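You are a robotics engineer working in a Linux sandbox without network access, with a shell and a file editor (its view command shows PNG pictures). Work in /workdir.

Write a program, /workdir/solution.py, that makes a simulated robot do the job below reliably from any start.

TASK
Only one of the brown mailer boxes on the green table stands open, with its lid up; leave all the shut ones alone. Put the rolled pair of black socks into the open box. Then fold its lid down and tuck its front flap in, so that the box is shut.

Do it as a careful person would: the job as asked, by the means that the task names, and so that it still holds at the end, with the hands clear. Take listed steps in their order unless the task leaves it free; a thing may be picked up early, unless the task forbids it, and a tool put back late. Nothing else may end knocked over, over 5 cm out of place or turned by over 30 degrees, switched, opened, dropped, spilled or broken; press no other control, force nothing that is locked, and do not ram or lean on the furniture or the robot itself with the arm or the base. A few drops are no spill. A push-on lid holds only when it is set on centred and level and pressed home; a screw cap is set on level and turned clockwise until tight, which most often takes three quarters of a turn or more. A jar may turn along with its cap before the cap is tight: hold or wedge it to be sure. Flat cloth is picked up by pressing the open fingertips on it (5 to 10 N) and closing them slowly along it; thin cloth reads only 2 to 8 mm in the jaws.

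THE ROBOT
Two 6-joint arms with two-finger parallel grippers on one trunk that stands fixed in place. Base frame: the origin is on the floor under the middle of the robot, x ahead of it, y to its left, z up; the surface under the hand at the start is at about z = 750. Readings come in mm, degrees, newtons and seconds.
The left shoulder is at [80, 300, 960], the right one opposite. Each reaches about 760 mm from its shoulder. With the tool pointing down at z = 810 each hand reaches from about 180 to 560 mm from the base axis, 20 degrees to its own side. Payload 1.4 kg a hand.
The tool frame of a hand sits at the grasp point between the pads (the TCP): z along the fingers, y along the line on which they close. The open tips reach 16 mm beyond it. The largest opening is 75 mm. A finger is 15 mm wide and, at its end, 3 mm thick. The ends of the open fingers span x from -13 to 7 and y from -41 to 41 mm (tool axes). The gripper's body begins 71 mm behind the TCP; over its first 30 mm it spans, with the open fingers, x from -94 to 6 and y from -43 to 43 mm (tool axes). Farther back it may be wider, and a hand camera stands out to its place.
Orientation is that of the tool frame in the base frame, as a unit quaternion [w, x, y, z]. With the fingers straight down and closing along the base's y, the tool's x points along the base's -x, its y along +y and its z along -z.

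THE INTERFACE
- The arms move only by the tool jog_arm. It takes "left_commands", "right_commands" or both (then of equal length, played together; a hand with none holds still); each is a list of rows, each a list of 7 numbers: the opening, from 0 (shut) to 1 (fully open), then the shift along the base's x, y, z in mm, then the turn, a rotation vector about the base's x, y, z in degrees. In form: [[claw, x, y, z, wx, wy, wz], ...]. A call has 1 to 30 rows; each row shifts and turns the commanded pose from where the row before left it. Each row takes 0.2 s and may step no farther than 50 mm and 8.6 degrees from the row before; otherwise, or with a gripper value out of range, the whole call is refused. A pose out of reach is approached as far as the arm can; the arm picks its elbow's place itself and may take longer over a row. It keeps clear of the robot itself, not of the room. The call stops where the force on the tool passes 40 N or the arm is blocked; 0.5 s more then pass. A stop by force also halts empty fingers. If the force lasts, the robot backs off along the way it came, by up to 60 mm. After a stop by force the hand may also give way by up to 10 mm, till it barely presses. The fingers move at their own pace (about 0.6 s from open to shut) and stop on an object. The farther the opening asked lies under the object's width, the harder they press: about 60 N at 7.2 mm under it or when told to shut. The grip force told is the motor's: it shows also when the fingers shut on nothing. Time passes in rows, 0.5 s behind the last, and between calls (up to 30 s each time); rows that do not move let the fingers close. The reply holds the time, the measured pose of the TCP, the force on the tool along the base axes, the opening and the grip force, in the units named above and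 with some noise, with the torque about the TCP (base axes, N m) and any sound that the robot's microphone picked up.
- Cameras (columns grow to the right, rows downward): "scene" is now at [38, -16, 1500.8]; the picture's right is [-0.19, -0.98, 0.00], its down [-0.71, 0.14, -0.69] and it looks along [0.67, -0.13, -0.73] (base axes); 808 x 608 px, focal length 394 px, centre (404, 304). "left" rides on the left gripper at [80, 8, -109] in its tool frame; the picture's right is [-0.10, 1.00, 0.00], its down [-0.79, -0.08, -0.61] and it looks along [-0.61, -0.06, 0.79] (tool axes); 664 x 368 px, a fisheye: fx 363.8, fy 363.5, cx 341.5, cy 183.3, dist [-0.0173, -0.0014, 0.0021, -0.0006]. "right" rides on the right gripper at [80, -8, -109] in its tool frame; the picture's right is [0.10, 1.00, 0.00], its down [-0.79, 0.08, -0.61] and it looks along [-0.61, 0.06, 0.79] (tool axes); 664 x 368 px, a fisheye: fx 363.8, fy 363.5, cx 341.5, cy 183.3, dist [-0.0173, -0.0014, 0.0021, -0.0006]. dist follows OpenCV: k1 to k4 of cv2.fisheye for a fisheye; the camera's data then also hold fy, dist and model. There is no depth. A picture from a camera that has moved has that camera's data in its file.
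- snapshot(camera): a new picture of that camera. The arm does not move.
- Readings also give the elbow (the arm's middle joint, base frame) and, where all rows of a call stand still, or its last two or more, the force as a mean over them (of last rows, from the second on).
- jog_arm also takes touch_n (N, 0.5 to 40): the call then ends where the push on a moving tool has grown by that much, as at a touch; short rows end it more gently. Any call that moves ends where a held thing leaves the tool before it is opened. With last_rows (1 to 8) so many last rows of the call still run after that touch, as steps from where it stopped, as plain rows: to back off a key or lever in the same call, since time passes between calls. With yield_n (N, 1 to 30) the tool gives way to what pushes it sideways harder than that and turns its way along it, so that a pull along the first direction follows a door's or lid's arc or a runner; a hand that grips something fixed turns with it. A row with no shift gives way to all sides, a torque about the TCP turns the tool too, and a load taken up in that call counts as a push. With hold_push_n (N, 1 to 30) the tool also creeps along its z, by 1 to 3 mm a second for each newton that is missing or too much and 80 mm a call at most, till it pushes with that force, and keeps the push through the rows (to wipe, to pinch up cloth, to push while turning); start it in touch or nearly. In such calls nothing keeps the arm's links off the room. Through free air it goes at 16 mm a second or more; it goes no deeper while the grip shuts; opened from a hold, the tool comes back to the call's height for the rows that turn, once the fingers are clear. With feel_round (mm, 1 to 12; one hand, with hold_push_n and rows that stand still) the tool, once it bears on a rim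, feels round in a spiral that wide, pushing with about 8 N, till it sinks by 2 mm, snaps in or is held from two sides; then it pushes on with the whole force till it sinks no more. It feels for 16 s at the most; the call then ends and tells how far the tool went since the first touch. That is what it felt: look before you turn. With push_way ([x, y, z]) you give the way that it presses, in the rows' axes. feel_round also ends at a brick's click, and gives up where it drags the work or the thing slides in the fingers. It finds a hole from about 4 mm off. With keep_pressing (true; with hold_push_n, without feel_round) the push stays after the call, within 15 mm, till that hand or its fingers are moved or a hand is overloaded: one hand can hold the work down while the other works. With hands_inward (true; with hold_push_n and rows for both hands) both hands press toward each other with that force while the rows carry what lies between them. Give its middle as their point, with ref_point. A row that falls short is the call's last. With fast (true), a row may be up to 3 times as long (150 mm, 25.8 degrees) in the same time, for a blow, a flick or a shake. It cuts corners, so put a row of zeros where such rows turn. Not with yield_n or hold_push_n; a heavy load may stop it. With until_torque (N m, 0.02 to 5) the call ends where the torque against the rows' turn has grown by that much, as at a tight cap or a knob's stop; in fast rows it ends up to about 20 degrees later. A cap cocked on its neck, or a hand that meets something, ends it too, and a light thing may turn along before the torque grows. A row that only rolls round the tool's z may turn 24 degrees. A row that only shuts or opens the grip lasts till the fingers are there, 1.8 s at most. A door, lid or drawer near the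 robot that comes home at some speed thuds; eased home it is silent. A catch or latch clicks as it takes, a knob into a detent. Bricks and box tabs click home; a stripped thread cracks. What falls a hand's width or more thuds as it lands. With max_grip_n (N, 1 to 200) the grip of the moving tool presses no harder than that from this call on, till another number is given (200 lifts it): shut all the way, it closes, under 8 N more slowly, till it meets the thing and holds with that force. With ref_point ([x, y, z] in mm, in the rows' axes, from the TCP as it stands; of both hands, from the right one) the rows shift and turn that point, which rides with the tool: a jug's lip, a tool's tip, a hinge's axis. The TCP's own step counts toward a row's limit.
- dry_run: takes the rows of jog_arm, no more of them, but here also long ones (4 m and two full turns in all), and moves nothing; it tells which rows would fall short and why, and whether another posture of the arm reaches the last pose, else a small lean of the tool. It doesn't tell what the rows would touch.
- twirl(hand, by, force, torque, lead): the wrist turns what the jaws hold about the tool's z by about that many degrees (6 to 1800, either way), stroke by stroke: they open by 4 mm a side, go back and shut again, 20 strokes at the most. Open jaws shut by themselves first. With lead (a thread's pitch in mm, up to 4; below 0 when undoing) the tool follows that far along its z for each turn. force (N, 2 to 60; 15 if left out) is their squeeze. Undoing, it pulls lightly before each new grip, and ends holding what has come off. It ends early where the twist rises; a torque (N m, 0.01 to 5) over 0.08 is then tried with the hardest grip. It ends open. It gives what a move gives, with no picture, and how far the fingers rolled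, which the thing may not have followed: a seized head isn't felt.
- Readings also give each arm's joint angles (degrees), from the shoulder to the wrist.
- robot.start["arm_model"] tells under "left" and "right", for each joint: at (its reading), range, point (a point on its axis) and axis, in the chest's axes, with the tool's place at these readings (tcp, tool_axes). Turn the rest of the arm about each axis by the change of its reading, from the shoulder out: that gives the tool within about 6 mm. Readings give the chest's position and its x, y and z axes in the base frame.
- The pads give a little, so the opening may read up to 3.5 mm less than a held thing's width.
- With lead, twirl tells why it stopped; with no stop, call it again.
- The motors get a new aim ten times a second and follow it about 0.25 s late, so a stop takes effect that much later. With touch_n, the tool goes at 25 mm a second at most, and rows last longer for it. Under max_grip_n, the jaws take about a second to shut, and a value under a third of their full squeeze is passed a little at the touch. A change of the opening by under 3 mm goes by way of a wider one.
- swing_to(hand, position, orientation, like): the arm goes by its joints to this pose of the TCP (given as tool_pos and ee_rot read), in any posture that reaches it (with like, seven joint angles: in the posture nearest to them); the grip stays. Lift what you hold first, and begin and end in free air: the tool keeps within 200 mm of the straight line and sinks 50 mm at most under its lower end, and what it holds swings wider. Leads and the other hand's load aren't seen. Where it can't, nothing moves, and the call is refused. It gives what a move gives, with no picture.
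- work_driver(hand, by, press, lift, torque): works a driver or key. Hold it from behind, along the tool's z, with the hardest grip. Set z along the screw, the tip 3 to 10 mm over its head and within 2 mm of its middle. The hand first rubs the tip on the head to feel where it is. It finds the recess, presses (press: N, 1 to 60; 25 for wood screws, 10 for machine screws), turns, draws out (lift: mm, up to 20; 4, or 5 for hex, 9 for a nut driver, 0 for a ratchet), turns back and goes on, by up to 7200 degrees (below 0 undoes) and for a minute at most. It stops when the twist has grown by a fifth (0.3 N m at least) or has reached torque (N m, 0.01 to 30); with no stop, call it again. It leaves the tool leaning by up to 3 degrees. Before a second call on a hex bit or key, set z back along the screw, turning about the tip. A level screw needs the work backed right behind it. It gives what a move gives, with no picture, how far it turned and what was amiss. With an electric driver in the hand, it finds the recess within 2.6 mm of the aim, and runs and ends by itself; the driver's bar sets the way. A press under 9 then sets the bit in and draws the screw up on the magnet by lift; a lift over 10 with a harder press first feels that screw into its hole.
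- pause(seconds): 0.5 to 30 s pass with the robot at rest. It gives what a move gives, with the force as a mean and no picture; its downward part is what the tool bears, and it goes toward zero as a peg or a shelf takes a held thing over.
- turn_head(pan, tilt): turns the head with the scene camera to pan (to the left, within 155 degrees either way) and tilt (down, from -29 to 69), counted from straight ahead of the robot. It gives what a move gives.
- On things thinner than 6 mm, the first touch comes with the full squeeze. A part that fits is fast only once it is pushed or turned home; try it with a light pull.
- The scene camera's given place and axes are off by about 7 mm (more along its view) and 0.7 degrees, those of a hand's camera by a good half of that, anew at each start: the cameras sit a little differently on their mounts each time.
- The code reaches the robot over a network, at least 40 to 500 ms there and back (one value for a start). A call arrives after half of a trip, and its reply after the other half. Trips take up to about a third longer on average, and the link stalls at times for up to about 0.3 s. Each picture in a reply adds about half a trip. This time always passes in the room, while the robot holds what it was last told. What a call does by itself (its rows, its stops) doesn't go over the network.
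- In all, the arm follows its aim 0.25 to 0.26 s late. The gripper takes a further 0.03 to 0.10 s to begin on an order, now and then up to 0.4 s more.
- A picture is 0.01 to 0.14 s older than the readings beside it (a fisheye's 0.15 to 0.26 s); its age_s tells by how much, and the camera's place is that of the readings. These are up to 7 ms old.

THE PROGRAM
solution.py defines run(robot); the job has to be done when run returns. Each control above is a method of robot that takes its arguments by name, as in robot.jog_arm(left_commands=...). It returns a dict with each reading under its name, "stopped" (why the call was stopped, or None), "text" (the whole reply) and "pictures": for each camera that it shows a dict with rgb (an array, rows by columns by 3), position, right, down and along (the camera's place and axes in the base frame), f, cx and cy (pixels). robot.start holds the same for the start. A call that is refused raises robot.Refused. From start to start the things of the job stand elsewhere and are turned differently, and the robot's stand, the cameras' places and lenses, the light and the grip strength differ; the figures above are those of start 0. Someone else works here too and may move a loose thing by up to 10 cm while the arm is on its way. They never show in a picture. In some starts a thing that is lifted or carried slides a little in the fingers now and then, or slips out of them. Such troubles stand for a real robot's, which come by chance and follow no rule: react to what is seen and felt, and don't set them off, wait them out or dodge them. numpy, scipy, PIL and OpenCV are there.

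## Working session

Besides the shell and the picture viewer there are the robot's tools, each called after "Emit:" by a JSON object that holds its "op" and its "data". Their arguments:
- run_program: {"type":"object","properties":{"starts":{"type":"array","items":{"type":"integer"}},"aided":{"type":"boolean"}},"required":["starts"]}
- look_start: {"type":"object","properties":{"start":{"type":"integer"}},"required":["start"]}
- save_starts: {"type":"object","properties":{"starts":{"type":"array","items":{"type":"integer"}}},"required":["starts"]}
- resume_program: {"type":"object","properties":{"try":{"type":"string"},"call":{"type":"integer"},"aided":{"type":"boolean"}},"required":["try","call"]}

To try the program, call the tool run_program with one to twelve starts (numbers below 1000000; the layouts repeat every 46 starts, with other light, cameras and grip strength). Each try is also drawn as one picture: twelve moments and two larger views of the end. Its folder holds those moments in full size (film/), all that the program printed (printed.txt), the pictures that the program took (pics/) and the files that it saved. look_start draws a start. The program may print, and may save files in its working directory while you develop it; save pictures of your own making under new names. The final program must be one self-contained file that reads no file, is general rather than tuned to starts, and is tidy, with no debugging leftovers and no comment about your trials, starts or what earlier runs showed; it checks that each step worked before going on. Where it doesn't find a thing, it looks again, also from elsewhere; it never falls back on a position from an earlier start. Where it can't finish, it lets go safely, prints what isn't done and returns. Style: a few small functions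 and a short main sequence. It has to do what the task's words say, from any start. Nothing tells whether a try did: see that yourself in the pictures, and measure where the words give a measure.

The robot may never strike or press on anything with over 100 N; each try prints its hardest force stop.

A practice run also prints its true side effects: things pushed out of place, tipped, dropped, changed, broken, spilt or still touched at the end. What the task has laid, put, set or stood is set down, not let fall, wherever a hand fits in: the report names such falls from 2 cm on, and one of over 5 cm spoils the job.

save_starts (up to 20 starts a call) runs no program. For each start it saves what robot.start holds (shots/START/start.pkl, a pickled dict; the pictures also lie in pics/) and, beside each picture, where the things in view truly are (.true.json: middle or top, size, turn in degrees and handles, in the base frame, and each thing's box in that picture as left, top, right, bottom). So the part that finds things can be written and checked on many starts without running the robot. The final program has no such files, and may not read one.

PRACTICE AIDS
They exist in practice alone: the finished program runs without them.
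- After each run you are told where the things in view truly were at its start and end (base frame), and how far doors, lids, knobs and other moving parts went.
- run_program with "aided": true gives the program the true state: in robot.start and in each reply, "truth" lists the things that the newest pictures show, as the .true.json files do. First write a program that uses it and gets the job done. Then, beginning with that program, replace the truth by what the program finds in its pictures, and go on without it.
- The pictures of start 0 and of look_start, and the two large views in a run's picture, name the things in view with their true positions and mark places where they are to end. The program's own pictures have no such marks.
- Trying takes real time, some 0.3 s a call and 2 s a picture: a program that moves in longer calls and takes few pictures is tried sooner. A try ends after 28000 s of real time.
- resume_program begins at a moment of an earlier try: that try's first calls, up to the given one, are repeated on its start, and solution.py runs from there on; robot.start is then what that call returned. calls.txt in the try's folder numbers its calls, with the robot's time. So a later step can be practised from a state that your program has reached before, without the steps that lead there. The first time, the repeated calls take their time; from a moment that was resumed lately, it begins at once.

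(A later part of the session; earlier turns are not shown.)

```bash
cd /workdir/dev; sed -n 330,640p main.py
```

```text
    def pixels(self, points):
        d = (points - self.place) @ self.axes
        if not self.fisheye:
            return d[..., :2] / np.maximum(d[..., 2:], 30) * self.focal + self.middle
        off = np.linalg.norm(d[..., :2], axis=-1, keepdims=True) + 1e-9
        angle = np.arctan2(off, d[..., 2:])
        bent = angle * np.polyval([*self.picture["dist"][::-1], 1], np.minimum(angle, 1.3) ** 2)
        return d[..., :2] / off * bent * self.focal + self.middle

    def at_height(self, pixel, z):
        flat = (pixel - self.middle) / self.focal
        angle = np.linalg.norm(flat) + 1e-9
        ray = self.axes @ [*flat, angle / np.tan(angle) if self.fisheye else 1]
        return self.place + ray * (z - self.place[2]) / min(ray[2], -0.05)

    def draw(self, solids, scale=1.0):
        mask = np.zeros([round(n * scale) for n in self.seen.shape], np.uint8)
        for solid in solids:
            corners = ((self.pixels(solid) * scale - 0.5) * 16).astype(np.int32)
            cv2.fillConvexPoly(mask, cv2.convexHull(corners), 1, shift=4)
        return mask

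    def shifted(self, offset):
        view = copy(self)
        view.place = self.place + self.axes @ offset
        return view

    def without(self, solids, but=False):
        view = copy(self)
        view.seen = self.seen * ((self.draw(solids) == 0) | but)
        return view

    def contrast(self, shade, blur):
        mean = cv2.GaussianBlur(shade * self.seen, (0, 0), blur) / (cv2.GaussianBlur(self.seen, (0, 0), blur) + 1e-6)
        return self.seen * (shade - mean)

    def overlap(self, solids, weights):
        """The sum of the weights (a map of any scale) within the outline of the solids."""
        scale = len(weights) / len(self.seen)
        mask = self.draw(solids, scale)[:, :weights.shape[1]]
        x, y, w, h = cv2.boundingRect(mask)
        part = np.s_[y:y + h, x:x + w]
        return cv2.mean(weights[part], mask[part])[0] * cv2.countNonZero(mask[part]) / scale ** 2 if w else 0.0

    def shares(self, solids, shade, rim):
        """The shares of this shade inside the outline and in a rim round it, and the share of the inside that is seen."""
        inside = self.draw(solids)
        around = cv2.dilate(inside, None, iterations=rim + 1) - cv2.dilate(inside, None)
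        parts = [((shade > 0) * self.seen * m).sum() / ((self.seen * m).sum() + 1) for m in (inside, around)]
        return *parts, (self.seen * inside).sum() / (inside.sum() + 1)


def fit(score, x, steps, rounds=2):
    """The parameters near x with the highest score."""
    x, n = np.array(x, float), len(x)
    for k in range(rounds):
        simplex = np.r_[np.zeros((1, n)), (-1) ** k * np.eye(n)]
        found = minimize(lambda d: -score(x + d * steps), simplex[0], method="Nelder-Mead",
                         options={"initial_simplex": simplex, "xatol": 0.03, "fatol": np.inf, "maxfev": 60 * n})
        x = x + found.x * steps
    return x


def fit_box(view, guesses):
    """The box that best matches the card in the picture, near one of the guesses; None if it matches poorly."""
    def match(x):
        box, size = Box(*x[:5]), x[5]
        oddness = (((x[3:] - usual) / [10, 15, 0.015]) ** 2).sum()
        return view.overlap([box.origin + size * (s - box.origin) for s in box.solids()], fine) - 15 * oddness

    rough = zoom(view.contrast(view.card, 20) + 0.3 * view.seen * np.minimum(view.card, 0), 0.25)
    fine = zoom(view.contrast(view.card, 5), 2)
    found = []
    for guess in sorted(guesses, key=lambda b: view.overlap(b.solids(), rough))[-4:]:
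        usual = [guess.lid, guess.flap, 1]
        x = fit(lambda x: view.overlap(Box(*x, *usual[:2]).solids(), rough), astuple(guess)[:3], [20, 20, 0.12])
        x = fit(lambda x: match(np.r_[x, usual]), x, [6, 6, 0.02])
        x = fit(match, np.r_[x, usual], [4, 4, 0.015, 4, 10, 0.015])
        found.append((match(x), Box(*x[:5])))
    box = max(found, key=lambda f: f[0])[1]
    inside, around, seen = view.shares(box.solids(), view.card, 5)
    return box if inside > 0.85 and around < 0.6 and seen > 0.2 else None


def behind_walls(view, box, point):
    """The view without those panels of the box that stand between the camera and the point."""
    def between(centre, axes, half):
        normal = axes[:, half.argmin()]
        return ((view.place - centre) @ normal) * ((point - centre) @ normal) < 0
    return view.without([c + CORNERS * (h + 1) @ axes.T for c, axes, h in box.blocks() if between(c, axes, h)])


def fit_roll(view, black, guess):
    """How well (up to 1) a black roll near the guess matches the picture, and that roll."""
    size = view.focal[0] * ROLL_WIDE / np.linalg.norm(guess.centre - view.place)
    x, stiffness = astuple(guess), 1e-4 if view.fisheye else 5e-3
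    for blur, step in (size, 12), (size / 4, 4):
        weights = zoom(view.contrast(black, blur), 1 if view.fisheye else 2)
        x = fit(lambda x: view.overlap(Roll(*x).solids(), weights) - stiffness * size * blur * (x[2] - TABLE - ROLL_HIGH) ** 2,
                x, step * np.array([1, 1, 0.5, 0.03]))
    roll = Roll(*x)
    inside, around, seen = view.shares(roll.solids(), black, round(size / 3))
    return (inside - around) * min(1, seen / 0.45), roll


def roll_sized_blobs(view, black):
    """The places on the table of the black blobs that are about as large as the roll."""
    blobs = cv2.morphologyEx(((black > 0.3) * view.seen).astype(np.uint8), cv2.MORPH_OPEN, np.ones((5, 5)))
    _, _, stats, middles = cv2.connectedComponentsWithStats(blobs)
    for area, middle in zip(stats[1:, cv2.CC_STAT_AREA], middles[1:]):
        centre = view.at_height(middle, TABLE + ROLL_HIGH)
        if 0.2 < area / (view.draw(Roll(*centre, 0).solids()).sum() + 1) < 2.5:
            yield centre


def find_roll(view, box):
    """The black blob on the table or in the box that looks most like the roll, or None."""
    found = [(1.1, None)]
    for black, centre in [(b, c) for b in view.blacks for c in roll_sized_blobs(view, b) if np.linalg.norm(c - box.origin) < 700]:
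        part = behind_walls(view, box, centre)
        match, roll = max((fit_roll(part, black, Roll(*centre, yaw)) for yaw in (0, 1, 2)), key=lambda f: f[0])
        rim = cv2.morphologyEx(view.draw(roll.solids()), cv2.MORPH_GRADIENT, np.ones((21, 21))) > view.draw(roll.solids())
        ground = ((np.maximum(view.green, view.card) > 0) * view.seen)[rim].sum() / (rim.sum() + 1)
        if match > 0.55 and ground > 0.4:
            found.append((match + ground, roll))
    return max(found, key=lambda f: f[0])[1]


def camera_offset(view, dark, fingers):
    """The shift along a hand camera's axes that lays both fingers on the dark parts of its pictures."""
    def match(x):
        each = [view.shifted(x).overlap(fingers[k::2], weights) for k in (0, 1)]
        return sum(each) + 2 * min(each)
    weights = zoom(view.contrast(dark, 5), 2)
    return fit(match, max(product(range(-9, 10, 3), range(-9, 10, 3), range(-12, 13, 6)), key=match), 2)


# ---------------------------------------------------------------- the robot

class Arm:
    """One arm: p and R are the pose it was told, at and axes the pose it reads."""

    def __init__(self, robot, side):
        self.robot, self.side, self.sign = robot, side, SIDES[side]
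        self.base = np.array([60.0, 300.0 * self.sign, 960.0 - DROOP])
        self.read(robot.start)
        self.p, self.R, self.claw = self.at, self.axes, float(self.width > 70)
        self.loaded = self.thud = False
        self.grasp = None
        self.dark = View(robot.start["pictures"][side]).dark

    def read(self, reply):
        self.at = reply[f"{self.side}_tool_pos"] - DROOP * UP
        self.axes = Rotation.from_quat(np.roll(reply[f"{self.side}_ee_rot"], -1)).as_matrix()
        self.width = reply[f"{self.side}_gripper_width"]
        self.q = inverse(self.base, self.at, self.axes)[0]

    def jog(self, rows, touching=False, **options):
        """Play the rows. A stop is trouble, unless the hand is meant to be touching."""
        for k in range(0, len(rows), 30):
            reply = self.robot.jog_arm(**{f"{self.side}_commands": np.array(rows[k:k + 30]).tolist()}, **options)
            self.read(reply)
            self.thud |= "thud" in reply["text"]
            if reply["stopped"] or "out of reach" in reply["text"]:
                self.p, self.R = self.at, self.axes
                self.loaded &= "left the tool" not in reply["text"]
                if not touching:
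                    raise Trouble(f"the {self.side} arm {reply['stopped'] or 'fell short'}")
                return

    def move(self, *poses, speed=100, touching=False):
        """Go straight from pose to pose as far as the joints allow, at this many mm a second at most."""
        rows, postures = [], inverse(self.base, *map(np.array, zip(*poses))).clip(*LIMITS)
        for p, R, _ in zip(*forward(self.base, postures)):
            step = np.r_[p - self.p, Rotation.from_matrix(R @ self.R.T).as_rotvec(degrees=True)]
            n = int(max(np.linalg.norm(step[:3]) / (0.2 * speed), np.linalg.norm(step[3:]) / 8)) + 1
            rows += [[self.claw, *step / n]] * n
            self.p, self.R = p, R
        self.jog(rows, touching)

    def follow(self, postures, speed=200):
        way = [self.q]
        for q in postures:
            way += list(np.linspace(way[-1], q, int(abs(q - way[-1]).max() / 0.1) + 2)[1:])
        self.move(*zip(*forward(self.base, np.array(way[1:]))[:2]), speed=speed)

    def settle(self, p, R):
        """Go to a pose nearby and take out what the soft joints leave of the way."""
        for _ in range(2):
            self.move((p + np.clip(self.p - self.at, -8, 12), R), speed=50, touching=True)
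            if np.linalg.norm(p - self.at) < 3:
                break

    def grip(self, claw, shift=np.zeros(3)):
        """Open or shut the fingers slowly while the hand shifts."""
        rows = [[c, *shift / 8, 0, 0, 0] for c in np.linspace(self.claw, claw, 9)[1:]]
        self.claw, self.p = claw, self.p + shift
        self.jog(rows, touching=True, max_grip_n=SQUEEZE)
        self.jog([[claw, *np.zeros(6)]] * 4)
        self.loaded = claw == 0 and self.width > 4

    def blocks(self):
        centres, radii, _ = balls(self.base, self.q, self.width)
        return [block(c, max(r, 25), self.axes) for c, r in zip(centres[0], radii) if r > 20 or r == 9]

    def outline(self):
        centres, radii, _ = balls(self.base, self.q, self.width, self.loaded)
        return [c + (1.25 * r + 20) * ATTITUDES[:60, 0] for c, r in zip(centres[0], radii)]

    def fingers(self, margin=0):
        cuts = [list(product((back - margin, 6.5 + margin), (-margin, thick + margin), (z + margin,)))
                for back, thick, z in ((-6, 2.5, 13.5), (-15, 6, -5.5), (-64, 25, -56))]
        return [self.at + (np.array(a + b) + [0, self.width / 2, 0]) * [1, s, 1] @ self.axes.T
                for a, b in zip(cuts, cuts[1:]) for s in (-1, 1)]


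class Station:
    """The robot and what it knows of its table."""

    def __init__(self, robot):
        self.robot = robot
        self.arms = [Arm(robot, side) for side in SIDES]
        self.box = None
        self.head_offset = np.zeros(3)

    def other(self, arm):
        return self.arms[arm is self.arms[0]]

    def picture(self, camera):
        reply = self.robot.pause(seconds=0.5)
        for arm in self.arms:
            arm.read(reply)
        return View(self.robot.snapshot(camera=camera)["pictures"][camera])

    def look(self):
        """A picture from the head, without the black and white robot."""
        view, deck = self.picture("scene").shifted(self.head_offset), TRUNK[0] + CORNERS[1::2] * TRUNK[1]
        return view.without([deck] + [s for arm in self.arms for s in arm.outline()], but=view.coloured)

    def look_from(self, arm):
        """A picture from a hand, placed by its open fingers: they alone are dark in all of its pictures."""
        view = self.picture(arm.side)
        if arm.width > 70:
            arm.dark = np.minimum(arm.dark, view.dark)
            view = view.shifted(camera_offset(view, arm.dark, arm.fingers()))
        return view.without(arm.fingers(2) + [arm.at + (CORNERS * [50, 70, 12] + [-44, 0, -74]) @ arm.axes.T])

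    def face(self, point):
        x, y, z = point - self.robot.start["pictures"]["scene"]["position"]
        self.robot.turn_head(pan=float(np.degrees(np.arctan2(y, x))), tilt=min(65.0, float(np.degrees(np.arctan2(-z, np.hypot(x, y))))))

    def fixtures(self, arm):
        """What an arm has to keep clear of besides the box: the robot itself and whatever stands behind the box."""
        trunk = [block(*TRUNK), block([-20, 0, 1200], [70, 70, 400])]
        behind = block(self.box.point("tray", [520, 0, 400]), [200, 1000, 400], self.box.axes)
        return trunk + [block(a.base, [50, 50, 70]) for a in self.arms] + [behind]

    def travel(self, arm, goal):
        """Take an arm to a posture, over whatever lies on the table; a load stays over the table."""
        def crowded(q):
            body = balls(arm.base, q, max(arm.width, OPENING * arm.claw), arm.loaded)
            overhang = (-self.box.local(body[0][:, 0])[:, 0] - HALF_DEPTH).clip(0) / 150 * arm.loaded
            return np.c_[crowding(body, blocks, extra=30), overhang]
        blocks = [block([0, 0, TABLE], [2000, 2000, 95]), *self.box.blocks(), *self.fixtures(arm), *self.other(arm).blocks()]
        if arm.p[2] < TABLE + 130:
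            arm.move(raised(arm.base, np.r_[arm.p[:2], TABLE + 30], arm.R))
        arm.follow(*cheapest([plan_way(arm.q, goal, crowded)], "find a clear way"))

    def hover(self, arm, p, R):
        self.travel(arm, inverse(arm.base, *raised(arm.base, p, R))[0].clip(*LIMITS))

    def park(self, arm, outward=0.6):
        """Fold an arm up, turned outward and clear of the lid's way."""
        q = np.array([(arm.sign * yaw, *FOLDED[1:]) for yaw in np.arange(-0.4, 1.7, 0.1)])
        cost = 30 * crowding(balls(arm.base, q, OPENING), self.box.swept(), extra=30).max(1) + abs(arm.sign * q[:, 0] - outward)
        if abs(q[cost.argmin()] - arm.q).max() > 0.07:
            self.travel(arm, q[cost.argmin()])
        if np.linalg.norm(arm.at - arm.p) > 8:  # a folded arm reads close to its aim, unless a stop has shifted that
            arm.p, arm.R = arm.at, arm.axes

    def align(self, view, roll, seen):
        """Shift the head camera, and the box with it, so that it shows the roll where a hand has seen it from close by."""
        if not view.fisheye:
            shift = 0.8 * (seen.centre - roll.centre) * LEVEL
            self.head_offset = self.head_offset + shift @ view.axes
            self.box = replace(self.box, x=self.box.x + shift[0], y=self.box.y + shift[1])

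    def recheck(self, folds=None):
        """Find the box anew, in one of the given states of lid and flap; tell whether it stands where it stood."""
        old, view = self.box, self.look()
        places = [(old.x + dx, old.y + dy, old.yaw + a) for dx, dy, a in product(*[range(-120, 121, 40)] * 2, (-0.3, 0, 0.3))]
        box = fit_box(view, [Box(*place, *fold) for place in places for fold in folds or [(old.lid, old.flap)]])
        if box is None:
            raise Trouble("the box does not show where and how it should")
        self.box = box
        return box.shift_from(old) < 10


# ---------------------------------------------------------------- the job

def find_box(station):
    """Find the open box, turning the head if need be, and get both arms out of the way."""
    guesses = [Box(*g) for g in product(range(250, 900, 60), range(-600, 601, 60), np.radians(range(-80, 81, 20)))]
    for y in (None, 0, 400, -400):
        if y is not None:
            station.face(np.array([550, y, TABLE + 100]))
        station.box = fit_box(station.look(), guesses)
        if station.box:
            break
    else:
```

```bash
cd /workdir/dev; sed -n 640,960p main.py; cat dbg.py
```

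```text
    else:
        raise Trouble("the open box is not in sight")
    for arm in station.arms:
        station.park(arm)
    station.face(station.box.point("tray", [-30, 60, 60]))
    station.recheck()


def views_of_table(station):
    """Pictures from one viewpoint after another."""
    yield station.look()
    station.travel(station.arms[0], ASIDE)
    yield station.look()
    for outward in (1.0, 0.0, 0.6):
        for arm in station.arms:
            station.park(arm, outward)
        yield station.look()
        yield from map(station.look_from, station.arms)


def find_socks(station):
    """A view that shows the socks, and the roll in it."""
    for view in views_of_table(station):
        if roll := find_roll(view, station.box):
            return view, roll
    raise Trouble("the socks are not in sight")


def look_closely(station, arm, roll):
    """The roll as the hand's camera sees it, or None if it does not lie near where it should."""
    view = behind_walls(station.look_from(arm), station.box, roll.centre)
    match, seen = max((fit_roll(view, black, roll) for black in view.blacks), key=lambda f: f[0])
    near = seen.shift_from(roll) < 65 and abs(seen.z - roll.z) < 40 and abs(np.sin(seen.yaw - roll.yaw)) < 0.5
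    return seen if match > 0.6 and near else None


def choose_grasp(station, roll):
    """The arm and the slant of its hand that do best at both taking the roll and laying it into the box."""
    plans = []
    for arm, slant in product(station.arms, np.radians(range(-48, 49, 6))):
        blocks = station.box.blocks() + station.fixtures(arm)
        cost = plan_grasp(arm.base, arm.q, roll, slant, blocks)[0]
        if cost < min([40] + [plan[0] for plan in plans]):
            plans.append((cost + plan_release(arm.base, station.box, slant, blocks)[0], arm, slant))
    return cheapest(plans, "take the socks to the box")


def grasp_of(station, arm, slant, roll):
    return cheapest([plan_grasp(arm.base, arm.q, roll, slant, station.box.blocks() + station.fixtures(arm))], "reach the socks")


def close_in(station):
    """Bring an open hand over the socks, anew if head and hand disagree on their place; gives arm, slant and roll."""
    view, roll = find_socks(station)
    for _ in range(4):
        arm, slant = choose_grasp(station, roll)
        p, R, _ = grasp_of(station, arm, slant, roll)
        arm.claw = 1
        station.hover(arm, p - 30 * R[:, 2], R)
        arm.move((p + R @ LOOKOUT, R))
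        seen = look_closely(station, arm, roll)
        if seen and seen.shift_from(roll) < 22:
            station.align(view, roll, seen)
            return arm, slant, seen
        station.park(arm)
        before, (view, roll) = roll, find_socks(station)
        if seen and roll.shift_from(before) < 8:
            station.align(view, roll, seen)
            roll = seen
    raise Trouble("the socks do not show under the hand")


def surround(station, arm, slant, roll):
    """Bring the open fingers round the roll under the hand's camera, following it if it rolls aside; gives the grasp."""
    for distance in (45, 0):
        for _ in range(3):
            p, R, shut = grasp_of(station, arm, slant, roll)
            arm.settle(p - distance * R[:, 2], R)
            before, roll = roll, look_closely(station, arm, roll)
            if not roll:
                raise Trouble("the socks do not lie where they were seen")
            if roll.shift_from(before) < 9:
                break
    return p, R, shut


def pick_up(station, arm, slant, roll):
    """Grip the roll and lift it; if the fingers catch only its edge, draw it nearer and grip again."""
    for least in (20, 13, 4):
        p, R, shut = arm.grasp = surround(station, arm, slant, roll)
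        arm.move((arm.p + 1.4 * (shut - p), R), speed=40, touching=True)
        arm.grip(0)
        if arm.width > least:
            return arm.move(raised(arm.base, p, R))
        nearer = shut - 60 * R[:, 2] * LEVEL
        arm.move((nearer, R), speed=40)
        arm.grip(1, p - shut)
        roll = Roll(*(nearer + R @ HELD), np.arctan2(-R[0, 1], R[1, 1]))
    raise Trouble("the fingers find no hold on the socks")


def set_down(arm, p, R, shut):
    """Lower the roll, let go of it and feel that the hand comes away empty."""
    for _ in range(3):
        arm.move((shut + 25 * UP, R))
        arm.move((shut - 3 * UP, R), speed=40)
        arm.move((arm.p + max(0, arm.at[2] - arm.p[2]) * UP, R))
        arm.grip(1, p - shut)
        arm.move((shut + 80 * unit(2 * UP - R[:, 2]), R), speed=60)
        arm.grip(0)
        if not arm.loaded:
            return
    raise Trouble("the socks cling to the fingers")


def lay_in(station, arm, slant):
    """Carry the roll over the box and set it down on its floor."""
    for _ in range(3):
        blocks = station.box.blocks() + station.fixtures(arm)
        p, R, shut = cheapest([plan_release(arm.base, station.box, slant, blocks)], "reach into the box")
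        station.hover(arm, p, R)
        if station.recheck():
            return set_down(arm, p, R, shut)
    raise Trouble("the box does not stand still")


def stow_socks(station):
    arm, slant, roll = close_in(station)
    pick_up(station, arm, slant, roll)
    lay_in(station, arm, slant)
    station.park(arm)
    station.recheck()
    if not find_socks(station)[1].stowed_in(station.box):
        raise Trouble("the socks do not lie well inside the box")


def make_room(station):
    """Push the box a little away by its front wall if its flap would come down against the robot's trunk."""
    box, inward = station.box, station.box.axes[:, 0]
    edge = replace(box, lid=0, flap=90).point("flap", [(-FLAP, y, 0) for y in range(-175, 176, 25)])
    if (abs(edge - TRUNK[0]) - TRUNK[1]).max(1).min() > 10:
        return
    spots = box.point("tray", [(-HALF_DEPTH - gap, 0, z) for gap, z in ((24, 160), (24, 62), (3, 62))])
    steps = {arm: [(spot, unit(inward - UP), box.blocks() + station.fixtures(arm)) for spot in spots] for arm in station.arms}
    stroke, arm = cheapest([(*plan_stroke(arm.base, steps[arm]), arm) for arm in steps], "reach the front wall")
    arm.claw = 0
    station.travel(arm, stroke[0])
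    arm.follow(stroke[1:], speed=50)
    arm.move((arm.p + 25 * inward, arm.R), speed=20)
    arm.follow(stroke[::-1], speed=80)
    station.park(arm)
    if station.recheck():
        raise Trouble("the box has not moved away from the robot")


def plan_sweep(station, arm, radius, lead):
    """A stroke that comes in behind the lid from the side, lead degrees off it, and takes it along its arc."""
    box, steps = station.box, []
    side = np.sign(box.local(arm.base)[1])
    for across, lid in [(215, box.lid), (170, box.lid), (125, box.lid)] + [(125, a) for a in np.linspace(box.lid, box.lid / 2 - lead, 5)[1:]]:
        tip, ahead = replace(box, lid=lid + lead).point("lid", [-radius, side * across, 0]), replace(box, lid=lid)
        steps.append((tip, ahead.inward("lid"), ahead.swept() + station.fixtures(arm)))
    return steps


def fold_lid(station):
    """Take the lid forward until it sinks shut by its weight."""
    for _ in range(3):
        sweeps = [(arm, plan_sweep(station, arm, *shape)) for arm in station.arms for shape in product((140, 190, 250), (12, 20, 28))]
        arm, steps = cheapest([(plan_stroke(arm.base, steps[2:3])[0], arm, steps) for arm, steps in sweeps], "reach behind the lid")
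        stroke, = cheapest([plan_stroke(arm.base, steps)], "sweep the lid down")
        station.park(station.other(arm))
        arm.claw = 0
        station.travel(arm, stroke[0])
        if station.recheck():
            break
    arm.follow(stroke[1:], speed=70)
    station.robot.pause(seconds=1.5)
    station.recheck([(0, 80), (0, 105), (15, 90), (30, 90), (75, 90)])
    if station.box.lid > 10:
        raise Trouble("the lid has not come down")


def plan_tuck(station, arm, across):
    """Cost and strokes for this arm to fold the flap while the other holds the lid down."""
    box, holder = replace(station.box, lid=0, flap=80), station.other(arm)
    stages = [(replace(box, flap=flap), 2) for flap in np.linspace(box.flap, 12, 6)]
    spot = [-58, np.clip(box.local(arm.base)[1], -across, across)]
    steps = [(b.point("flap", [*spot, gap]), b.inward("flap"), b.blocks() + station.fixtures(arm)) for b, gap in [(box, 55)] + stages]
    cost, fold = plan_stroke(arm.base, steps)
    if fold is None:
        return (cost,)
    centres, radii, _ = balls(arm.base, fold[[0, 3, -1]], 0)
    blocks = box.blocks() + station.fixtures(holder) + [block(c, r) for body in centres for c, r in zip(body, radii) if r > 20]
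    spot = [-140, np.clip(box.local(holder.base)[1], -70, 70)]
    more, hold = plan_stroke(holder.base, [(box.point("lid", [*spot, gap]), -UP, blocks) for gap in (60, 2)])
    if hold is None:
        return (more,)
    tilt = 1 + forward(holder.base, hold[-1])[1][0, 2, 2]
    return cost + more + 25 * tilt + across / 60, arm, fold, hold


def tuck_flap(station):
    """Hold the lid down with one hand and swing the flap, ears first, against the front wall with the other."""
    for _ in range(3):
        arm, fold, hold = cheapest([plan_tuck(station, *way) for way in product(station.arms, (0, 110))], "reach the front flap")
        holder = station.other(arm)
        holder.claw = arm.claw = 0
        station.park(arm)
        station.travel(holder, hold[0])
        station.travel(arm, fold[0])
        if station.recheck():
            break
    inward = station.box.axes[:, 0]
    holder.follow(hold[1:], speed=60)
    holder.move((holder.p - 44 * UP - 12 * inward, holder.R), speed=30)
    arm.thud = False
    arm.follow(fold[1:-1], speed=40)
    for _ in range(12):
        if arm.thud or (arm.p - arm.at) @ inward > 28 or station.box.local(arm.at + arm.axes @ TIP)[0] > 25 - HALF_DEPTH:
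            break
        arm.move((arm.p + 7 * inward, arm.R))
    arm.follow(fold[-2::-1], speed=80)
    holder.follow(hold[:1])
    for arm in arm, holder:
        station.park(arm)
    station.recheck([(0, 0), (0, 20), (0, 50), (0, 80)])
    if station.box.flap > 12 or station.box.lid > 8:
        raise Trouble("the front flap still stands out")


def let_go(station):
    """Put back what a hand still holds, draw the hands back and fold the arms."""
    for arm in station.arms:
        if arm.loaded:
            station.hover(arm, *arm.grasp[:2])
            set_down(arm, *arm.grasp)
        if arm.at[2] < TABLE + 110:
            arm.move((arm.at - 40 * arm.axes[:, 2], arm.axes))
    if station.box:
        for arm in station.arms:
            station.park(arm)
        station.recheck([(80, 90), (30, 90), (0, 80), (0, 40), (0, 0)])


def attempt(step, station, tries):
    """Try a step, letting go after each try that fails; tell whether it worked."""
    for k in range(tries + 1):
        try:
            if k > 0:
                let_go(station)
            if k < tries:
                step(station)
                return True
        except (Trouble, station.robot.Refused) as trouble:
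            print(f"{step.__name__}: {trouble}")
    return False


def run(robot):
    station = Station(robot)
    steps = [(find_box, 2), (stow_socks, 6), (make_room, 3), (fold_lid, 3), (tuck_flap, 3)]
    for k, (step, tries) in enumerate(steps):
        if not attempt(step, station, tries):
            print("Not done:", ", ".join(s.__name__.replace("_", " ") for s, _ in steps[k:]))
            return
    print("The socks are in the box and the box is shut.")


# ======== debug wrapper
import pickle, time as _time
np.set_printoptions(precision=1, suppress=True, linewidth=200)
def _tell(r):
    T = r.get("truth") or []
    if isinstance(T, dict): T = T["things"]
    T = [t for t in T if 'centre' in t]
    T = [min([t for t in T if t['name'] == n], key=lambda t: np.hypot(*t['centre'][:2])) for n in sorted({t['name'] for t in T})]
    return " ".join([f"{t['name'].split()[-2][0]}{t['name'].split()[-1][0]}={t['now']}" for t in T if 'now' in t and t['name'] != 'dust flap' and (t['now'] or 'lid' in t['name'])] + [f"{t['name'].split()[-1]}={[int(c) for c in t['centre']]},{t.get('yaw')},{t.get('tilt')}" for t in T if t['name'] in ('mailer box', 'rolled socks') and 'centre' in t])
_log = open("log.txt", "w")
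def _say(*a): print(*a, file=_log, flush=True)
class _Spy:
    def __init__(s, robot): s.r = robot; s.start = robot.start; s.Refused = robot.Refused; s.n = 0; s.last = robot.start
    def __getattr__(s, name):
        def call(**kw):
            s.last = getattr(s.r, name)(**kw); s.n += 1
            if name == "snapshot": _say(f"  #{s.n} snap", kw["camera"], _tell(s.last))
            extra = [l for l in s.last["text"].split("\n") if l.startswith("heard") or "out of reach" in l]
            if extra or s.last.get("stopped"): _say(f"  #{s.n} !!", extra, s.last.get("stopped"))
            return s.last
        return call
def _wrap(owner, name, show):
    f = owner[name] if isinstance(owner, dict) else getattr(owner, name)
    def g(*a, **k):
        t = _time.process_time(); r = f(*a, **k); m = show(r, *a)
        if m is not None: _say(f"{name}[{_time.process_time() - t:.1f}s]", m)
        return r
    g.__name__ = name
    owner.__setitem__(name, g) if isinstance(owner, dict) else setattr(owner, name, g)
_G = globals()
_wrap(Arm, "jog", lambda r, a, rows, *_: f"#{a.robot.n} {a.side[0]} t={a.robot.last['time']} n={len(rows)} at={a.at} err={a.at - a.p} {np.degrees(Rotation.from_matrix(a.axes @ a.R.T).magnitude()):.1f} q={np.degrees(a.q).round().astype(int)} F={a.robot.last[a.side + '_wrist_force']} w={a.width} {_tell(a.robot.last)}")
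_wrap(_G, "fit_box", lambda b, v, g: b and f"{b.x:.1f} {b.y:.1f} {np.degrees(b.yaw) - 90:.1f} lid {b.lid:.1f} flap {b.flap:.1f} {100 * np.array(v.shares(b.solids(), v.card, 5))}" or "none")
_wrap(_G, "fit_roll", lambda r, v, k, g: f"{r[0]:.2f} {r[1].centre} {np.degrees(r[1].yaw) % 180:.0f}" if v.fisheye else None)
_wrap(_G, "find_roll", lambda r, v, b: r and f"{r.centre} {np.degrees(r.yaw) % 180:.0f} local {b.local(r.centre)}" or "none")
_wrap(_G, "camera_offset", lambda r, *a: r)
_wrap(Station, "align", lambda r, s, v, a, b: f"{b.centre - a.centre}")
_wrap(_G, "cheapest", lambda r, plans, what: f"{what} {min(p[0] for p in plans):.1f}")
_wrap(_G, "choose_grasp", lambda r, *a: f"{r[0].side} {np.degrees(r[1]):.0f}")
for _n in ("find_box", "close_in", "pick_up", "set_down", "stow_socks", "make_room", "fold_lid", "tuck_flap", "let_go"): _wrap(_G, _n, lambda r, *a: "========")
_run, _print = run, print
def print(*a, **k):
    _print(*a, **k)
    if "file" not in k: _say("PRINT", *a)
def run(robot):
    _run(_Spy(robot))
```

```bash
cd /workdir/dev; cat lg.sh; echo; grep -n "fold_lid" ../runs/022_start3/log.txt; sed -n '/fold_lid/,$p' ../runs/022_start3/log.txt | cut -c1-260
```

```text
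#!/bin/bash
# lg.sh runprefix [all]   (exact folder name or prefix)
D=/workdir/runs/$1; [ -d $D ] || D="$D*"
for d in $D; do echo "== $(basename $d)"
if [ -n "$2" ]; then grep -v -e 'clear way [0-9]\.' -e ' snap ' $d/log.txt | sed 's/bl=79.9 ff=90.0//; s/jog\[0.0s\] //; s/cheapest\[0.0s\] //; s/\[[0-9.]*s\]//; s/,None,None//; s/ ff=90.0//; s/\.[0-9]\?\([], ]\)/\1/g; s/,/ /g; s/  */ /g; s/\[ /[/g; s/ \]/]/g; s/-0\b/0/g' | python3 -c "
import sys,re
last={}
for l in sys.stdin:
    for k,pat in (('s',r' socks=\[[^]]*\]( -?\d+ \d+)?'),('b',r' box=\[[^]]*\]( -?\d+ \d+)?'),('l',r' bl=\S+'),('f',r' ff=\S+')):
        m=re.search(pat,l)
        if m:
            if last.get(k)==m[0]: l=l.replace(m[0],'')
            last[k]=m[0]
    print(l,end='')"
else grep -v -e '^jog' -e ' snap ' -e 'clear way [0-9]\.' -e '====' -e camera_offset $d/log.txt | sed 's/  */ /g; s/cheapest\[0.0s\] //; s/\[[0-9.]*s\]//' | tr '\n' '|'; echo; fi
done

92:fold_lid[5.6s] ========
fold_lid[5.6s] ========
cheapest[0.0s] reach the front flap 1.4
cheapest[0.0s] find a clear way 1.1
jog[0.0s] #59 r t=152.0 n=11 at=[496.6 -92.7 910.7] err=[0.  0.5 3.8] 0.5 q=[ 31  43  60  71   0 -95] F=[-10.3, -7.1, -1.8] w=0.0 ff=79.5 bl=-0.0 box=[543, -34, 792],-142.0,0 socks=[591, -61, 777],None,None
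cheapest[0.0s] find a clear way 1.7
jog[0.0s] #60 l t=155.3 n=12 at=[407.5 139.  890.2] err=[4.3 1.4 3.3] 0.9 q=[ -9   7 132   3  25 -61] F=[1.0, -0.1, 2.1] w=0.0 ff=79.5 bl=-0.0 box=[543, -34, 792],-142.0,0 socks=[591, -61, 777],None,None
  #62 snap scene ff=79.5 bl=-0.0 box=[543, -34, 792],-142.0,0 socks=[591, -61, 777],None,None
fit_box[1.8s] 545.8 -40.8 -141.4 lid -0.2 flap 83.2 [100.    1.3  87.2]
jog[0.0s] #63 r t=161.4 n=6 at=[497.1 -92.6 852.4] err=[-0.2 -0.5  3.4] 0.6 q=[ 31  50  61  67   2 -95] F=[-6.7, -5.3, -1.1] w=0.0 ff=79.5 bl=-0.0 box=[543, -34, 792],-142.0,0 socks=[591, -61, 777],None,None
jog[0.0s] #64 r t=164.0 n=8 at=[496.9 -86.9 844.3] err=[ 7.1 -4.1 39.3] 3.4 q=[ 33  49  65  62   5 -93] F=[4.3, 2.2, 13.4] w=0.0 ff=79.5 bl=-0.0 box=[543, -34, 792],-142.0,0 socks=[591, -61, 777],None,None
jog[0.0s] #65 l t=168.4 n=17 at=[428.9 109.2 792. ] err=[0.2 0.9 1.7] 0.3 q=[-10  34 131 -24  33 -68] F=[-4.1, -0.3, 4.2] w=0.0 ff=16.3 bl=-0.0 box=[543, -34, 792],-142.0,0 socks=[591, -61, 777],None,None
jog[0.0s] #66 l t=169.5 n=1 at=[430.4 104.9 790.8] err=[-2.6  2.1  0.5] 0.2 q=[-10  34 130 -24  33 -69] F=[-4.3, 2.7, 2.7] w=0.0 ff=12.7 bl=-0.0 box=[543, -34, 792],-142.0,0 socks=[591, -61, 777],None,None
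jog[0.0s] #67 l t=170.7 n=1 at=[434.1 100.4 789.9] err=[-3.3  3.1 -0.4] 0.5 q=[-11  35 129 -23  33 -69] F=[-5.4, 1.9, 1.3] w=0.0 ff=7.2 bl=-0.0 box=[543, -34, 792],-142.0,0 socks=[591, -61, 777],None,None
jog[0.0s] #68 l t=171.8 n=1 at=[438.   94.9 789.4] err=[-3.8  3.  -0.9] 0.7 q=[-12  36 128 -23  32 -70] F=[-4.4, 2.8, 3.0] w=0.0 ff=0.6 bl=-0.0 box=[543, -34, 792],-142.0,0 socks=[591, -61, 777],None,None
jog[0.0s] #69 l t=173.0 n=1 at=[437.7  92.5 782.7] err=[-8.4  6.1 -7.6] 2.1 q=[-12  37 127 -21  31 -70] F=[-4.9, 3.0, 1.3] w=0.0 bl=-0.0 box=[543, -34, 792],-142.0,0 socks=[591, -61, 777],None,None
jog[0.0s] #70 l t=174.1 n=1 at=[438.3  91.2 779.3] err=[-12.2  10.3 -11. ] 3.5 q=[-13  37 125 -19  31 -70] F=[-5.9, 5.2, 2.8] w=0.0 bl=-0.0 box=[544, -34, 792],-142.0,0 socks=[591, -61, 777],None,None
jog[0.0s] #71 l t=175.2 n=1 at=[441.   87.6 776.4] err=[-13.9  12.2 -13.9] 4.1 q=[-13  38 124 -19  30 -71] F=[-6.2, 5.6, 1.8] w=0.0 bl=-0.0 box=[547, -37, 792],-142.0,0 socks=[594, -63, 777],None,None
jog[0.0s] #72 l t=176.4 n=1 at=[449.3  82.8 777.2] err=[ -9.9  12.8 -13.1] 3.7 q=[-14  39 122 -18  29 -71] F=[-5.5, 5.7, 2.0] w=0.0 bl=-0.0 box=[554, -42, 792],-143.0,0 socks=[600, -69, 777],None,None
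jog[0.0s] #73 l t=177.5 n=1 at=[452.9  78.5 776.8] err=[-10.7  14.  -13.5] 4.0 q=[-14  40 121 -18  29 -72] F=[-5.7, 6.5, 3.1] w=0.0 bl=-0.0 box=[558, -46, 792],-144.0,0 socks=[603, -74, 777],None,None
jog[0.0s] #74 l t=178.7 n=1 at=[457.1  74.3 776.1] err=[-10.8  15.3 -14.2] 4.4 q=[-15  40 120 -17  28 -73] F=[-4.0, 5.9, 0.4] w=0.0 bl=-0.0 box=[561, -50, 792],-145.0,0 socks=[606, -78, 777],None,None
jog[0.0s] #75 l t=179.8 n=1 at=[461.5  70.1 774.7] err=[-10.8  16.6 -15.6] 4.6 q=[-15  41 118 -16  28 -73] F=[-8.5, 8.0, 4.3] w=0.0 bl=-0.0 box=[565, -55, 792],-146.0,0 socks=[609, -83, 777],None,None
jog[0.0s] #76 l t=181.1 n=1 at=[464.7  66.  772.8] err=[-12.   17.9 -17.5] 5.0 q=[-16  42 117 -16  27 -73] F=[-8.7, 8.2, 1.6] w=0.0 bl=-0.0 box=[567, -60, 792],-147.0,0 socks=[611, -88, 777],None,None
jog[0.0s] #77 l t=185.6 n=18 at=[402.1 137.8 878.9] err=[-1.1  0.2 -8. ] 0.9 q=[ -9   8 134   2  25 -62] F=[0.3, -0.8, -2.2] w=0.0 ff=0.1 bl=-0.0 box=[567, -60, 792],-147.0,0 socks=[611, -88, 777],None,None
jog[0.0s] #78 r t=187.2 n=3 at=[495.3 -91.2 901.1] err=[-1.3  2.  -5.8] 0.9 q=[ 31  44  60  71   1 -95] F=[3.8, 3.5, 0.0] w=0.0 ff=0.1 bl=-0.0 box=[566, -59, 792],-147.0,0 socks=[610, -88, 777],None,None
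cheapest[0.0s] find a clear way 1.9
jog[0.0s] #79 l t=190.5 n=12 at=[236.7 414.2 974.1] err=[ 4.2 -3.8 -4.8] 1.0 q=[ 33 -13 115  68   0  -1] F=[2.5, 0.1, -0.5] w=0.0 ff=0.1 bl=-0.0 box=[566, -59, 792],-147.0,0 socks=[610, -88, 777],None,None
cheapest[0.0s] find a clear way 2.7
jog[0.0s] #81 r t=199.2 n=34 at=[ 232.6 -418.2  979.6] err=[ 0.1 -0.2  0.7] 0.6 q=[-34 -14 114  69   0   0] F=[2.9, -1.2, 3.3] w=0.0 ff=0.1 bl=-0.0 socks=[610, -88, 777],None,None
  #83 snap scene ff=0.1 bl=-0.0 socks=[610, -88, 777],None,None
fit_box[1.9s] 570.9 -67.6 -147.0 lid -0.2 flap 1.7 [ 99.9   1.3 100. ]
tuck_flap[8.0s] ========
PRINT The socks are in the box and the box is shut.
```

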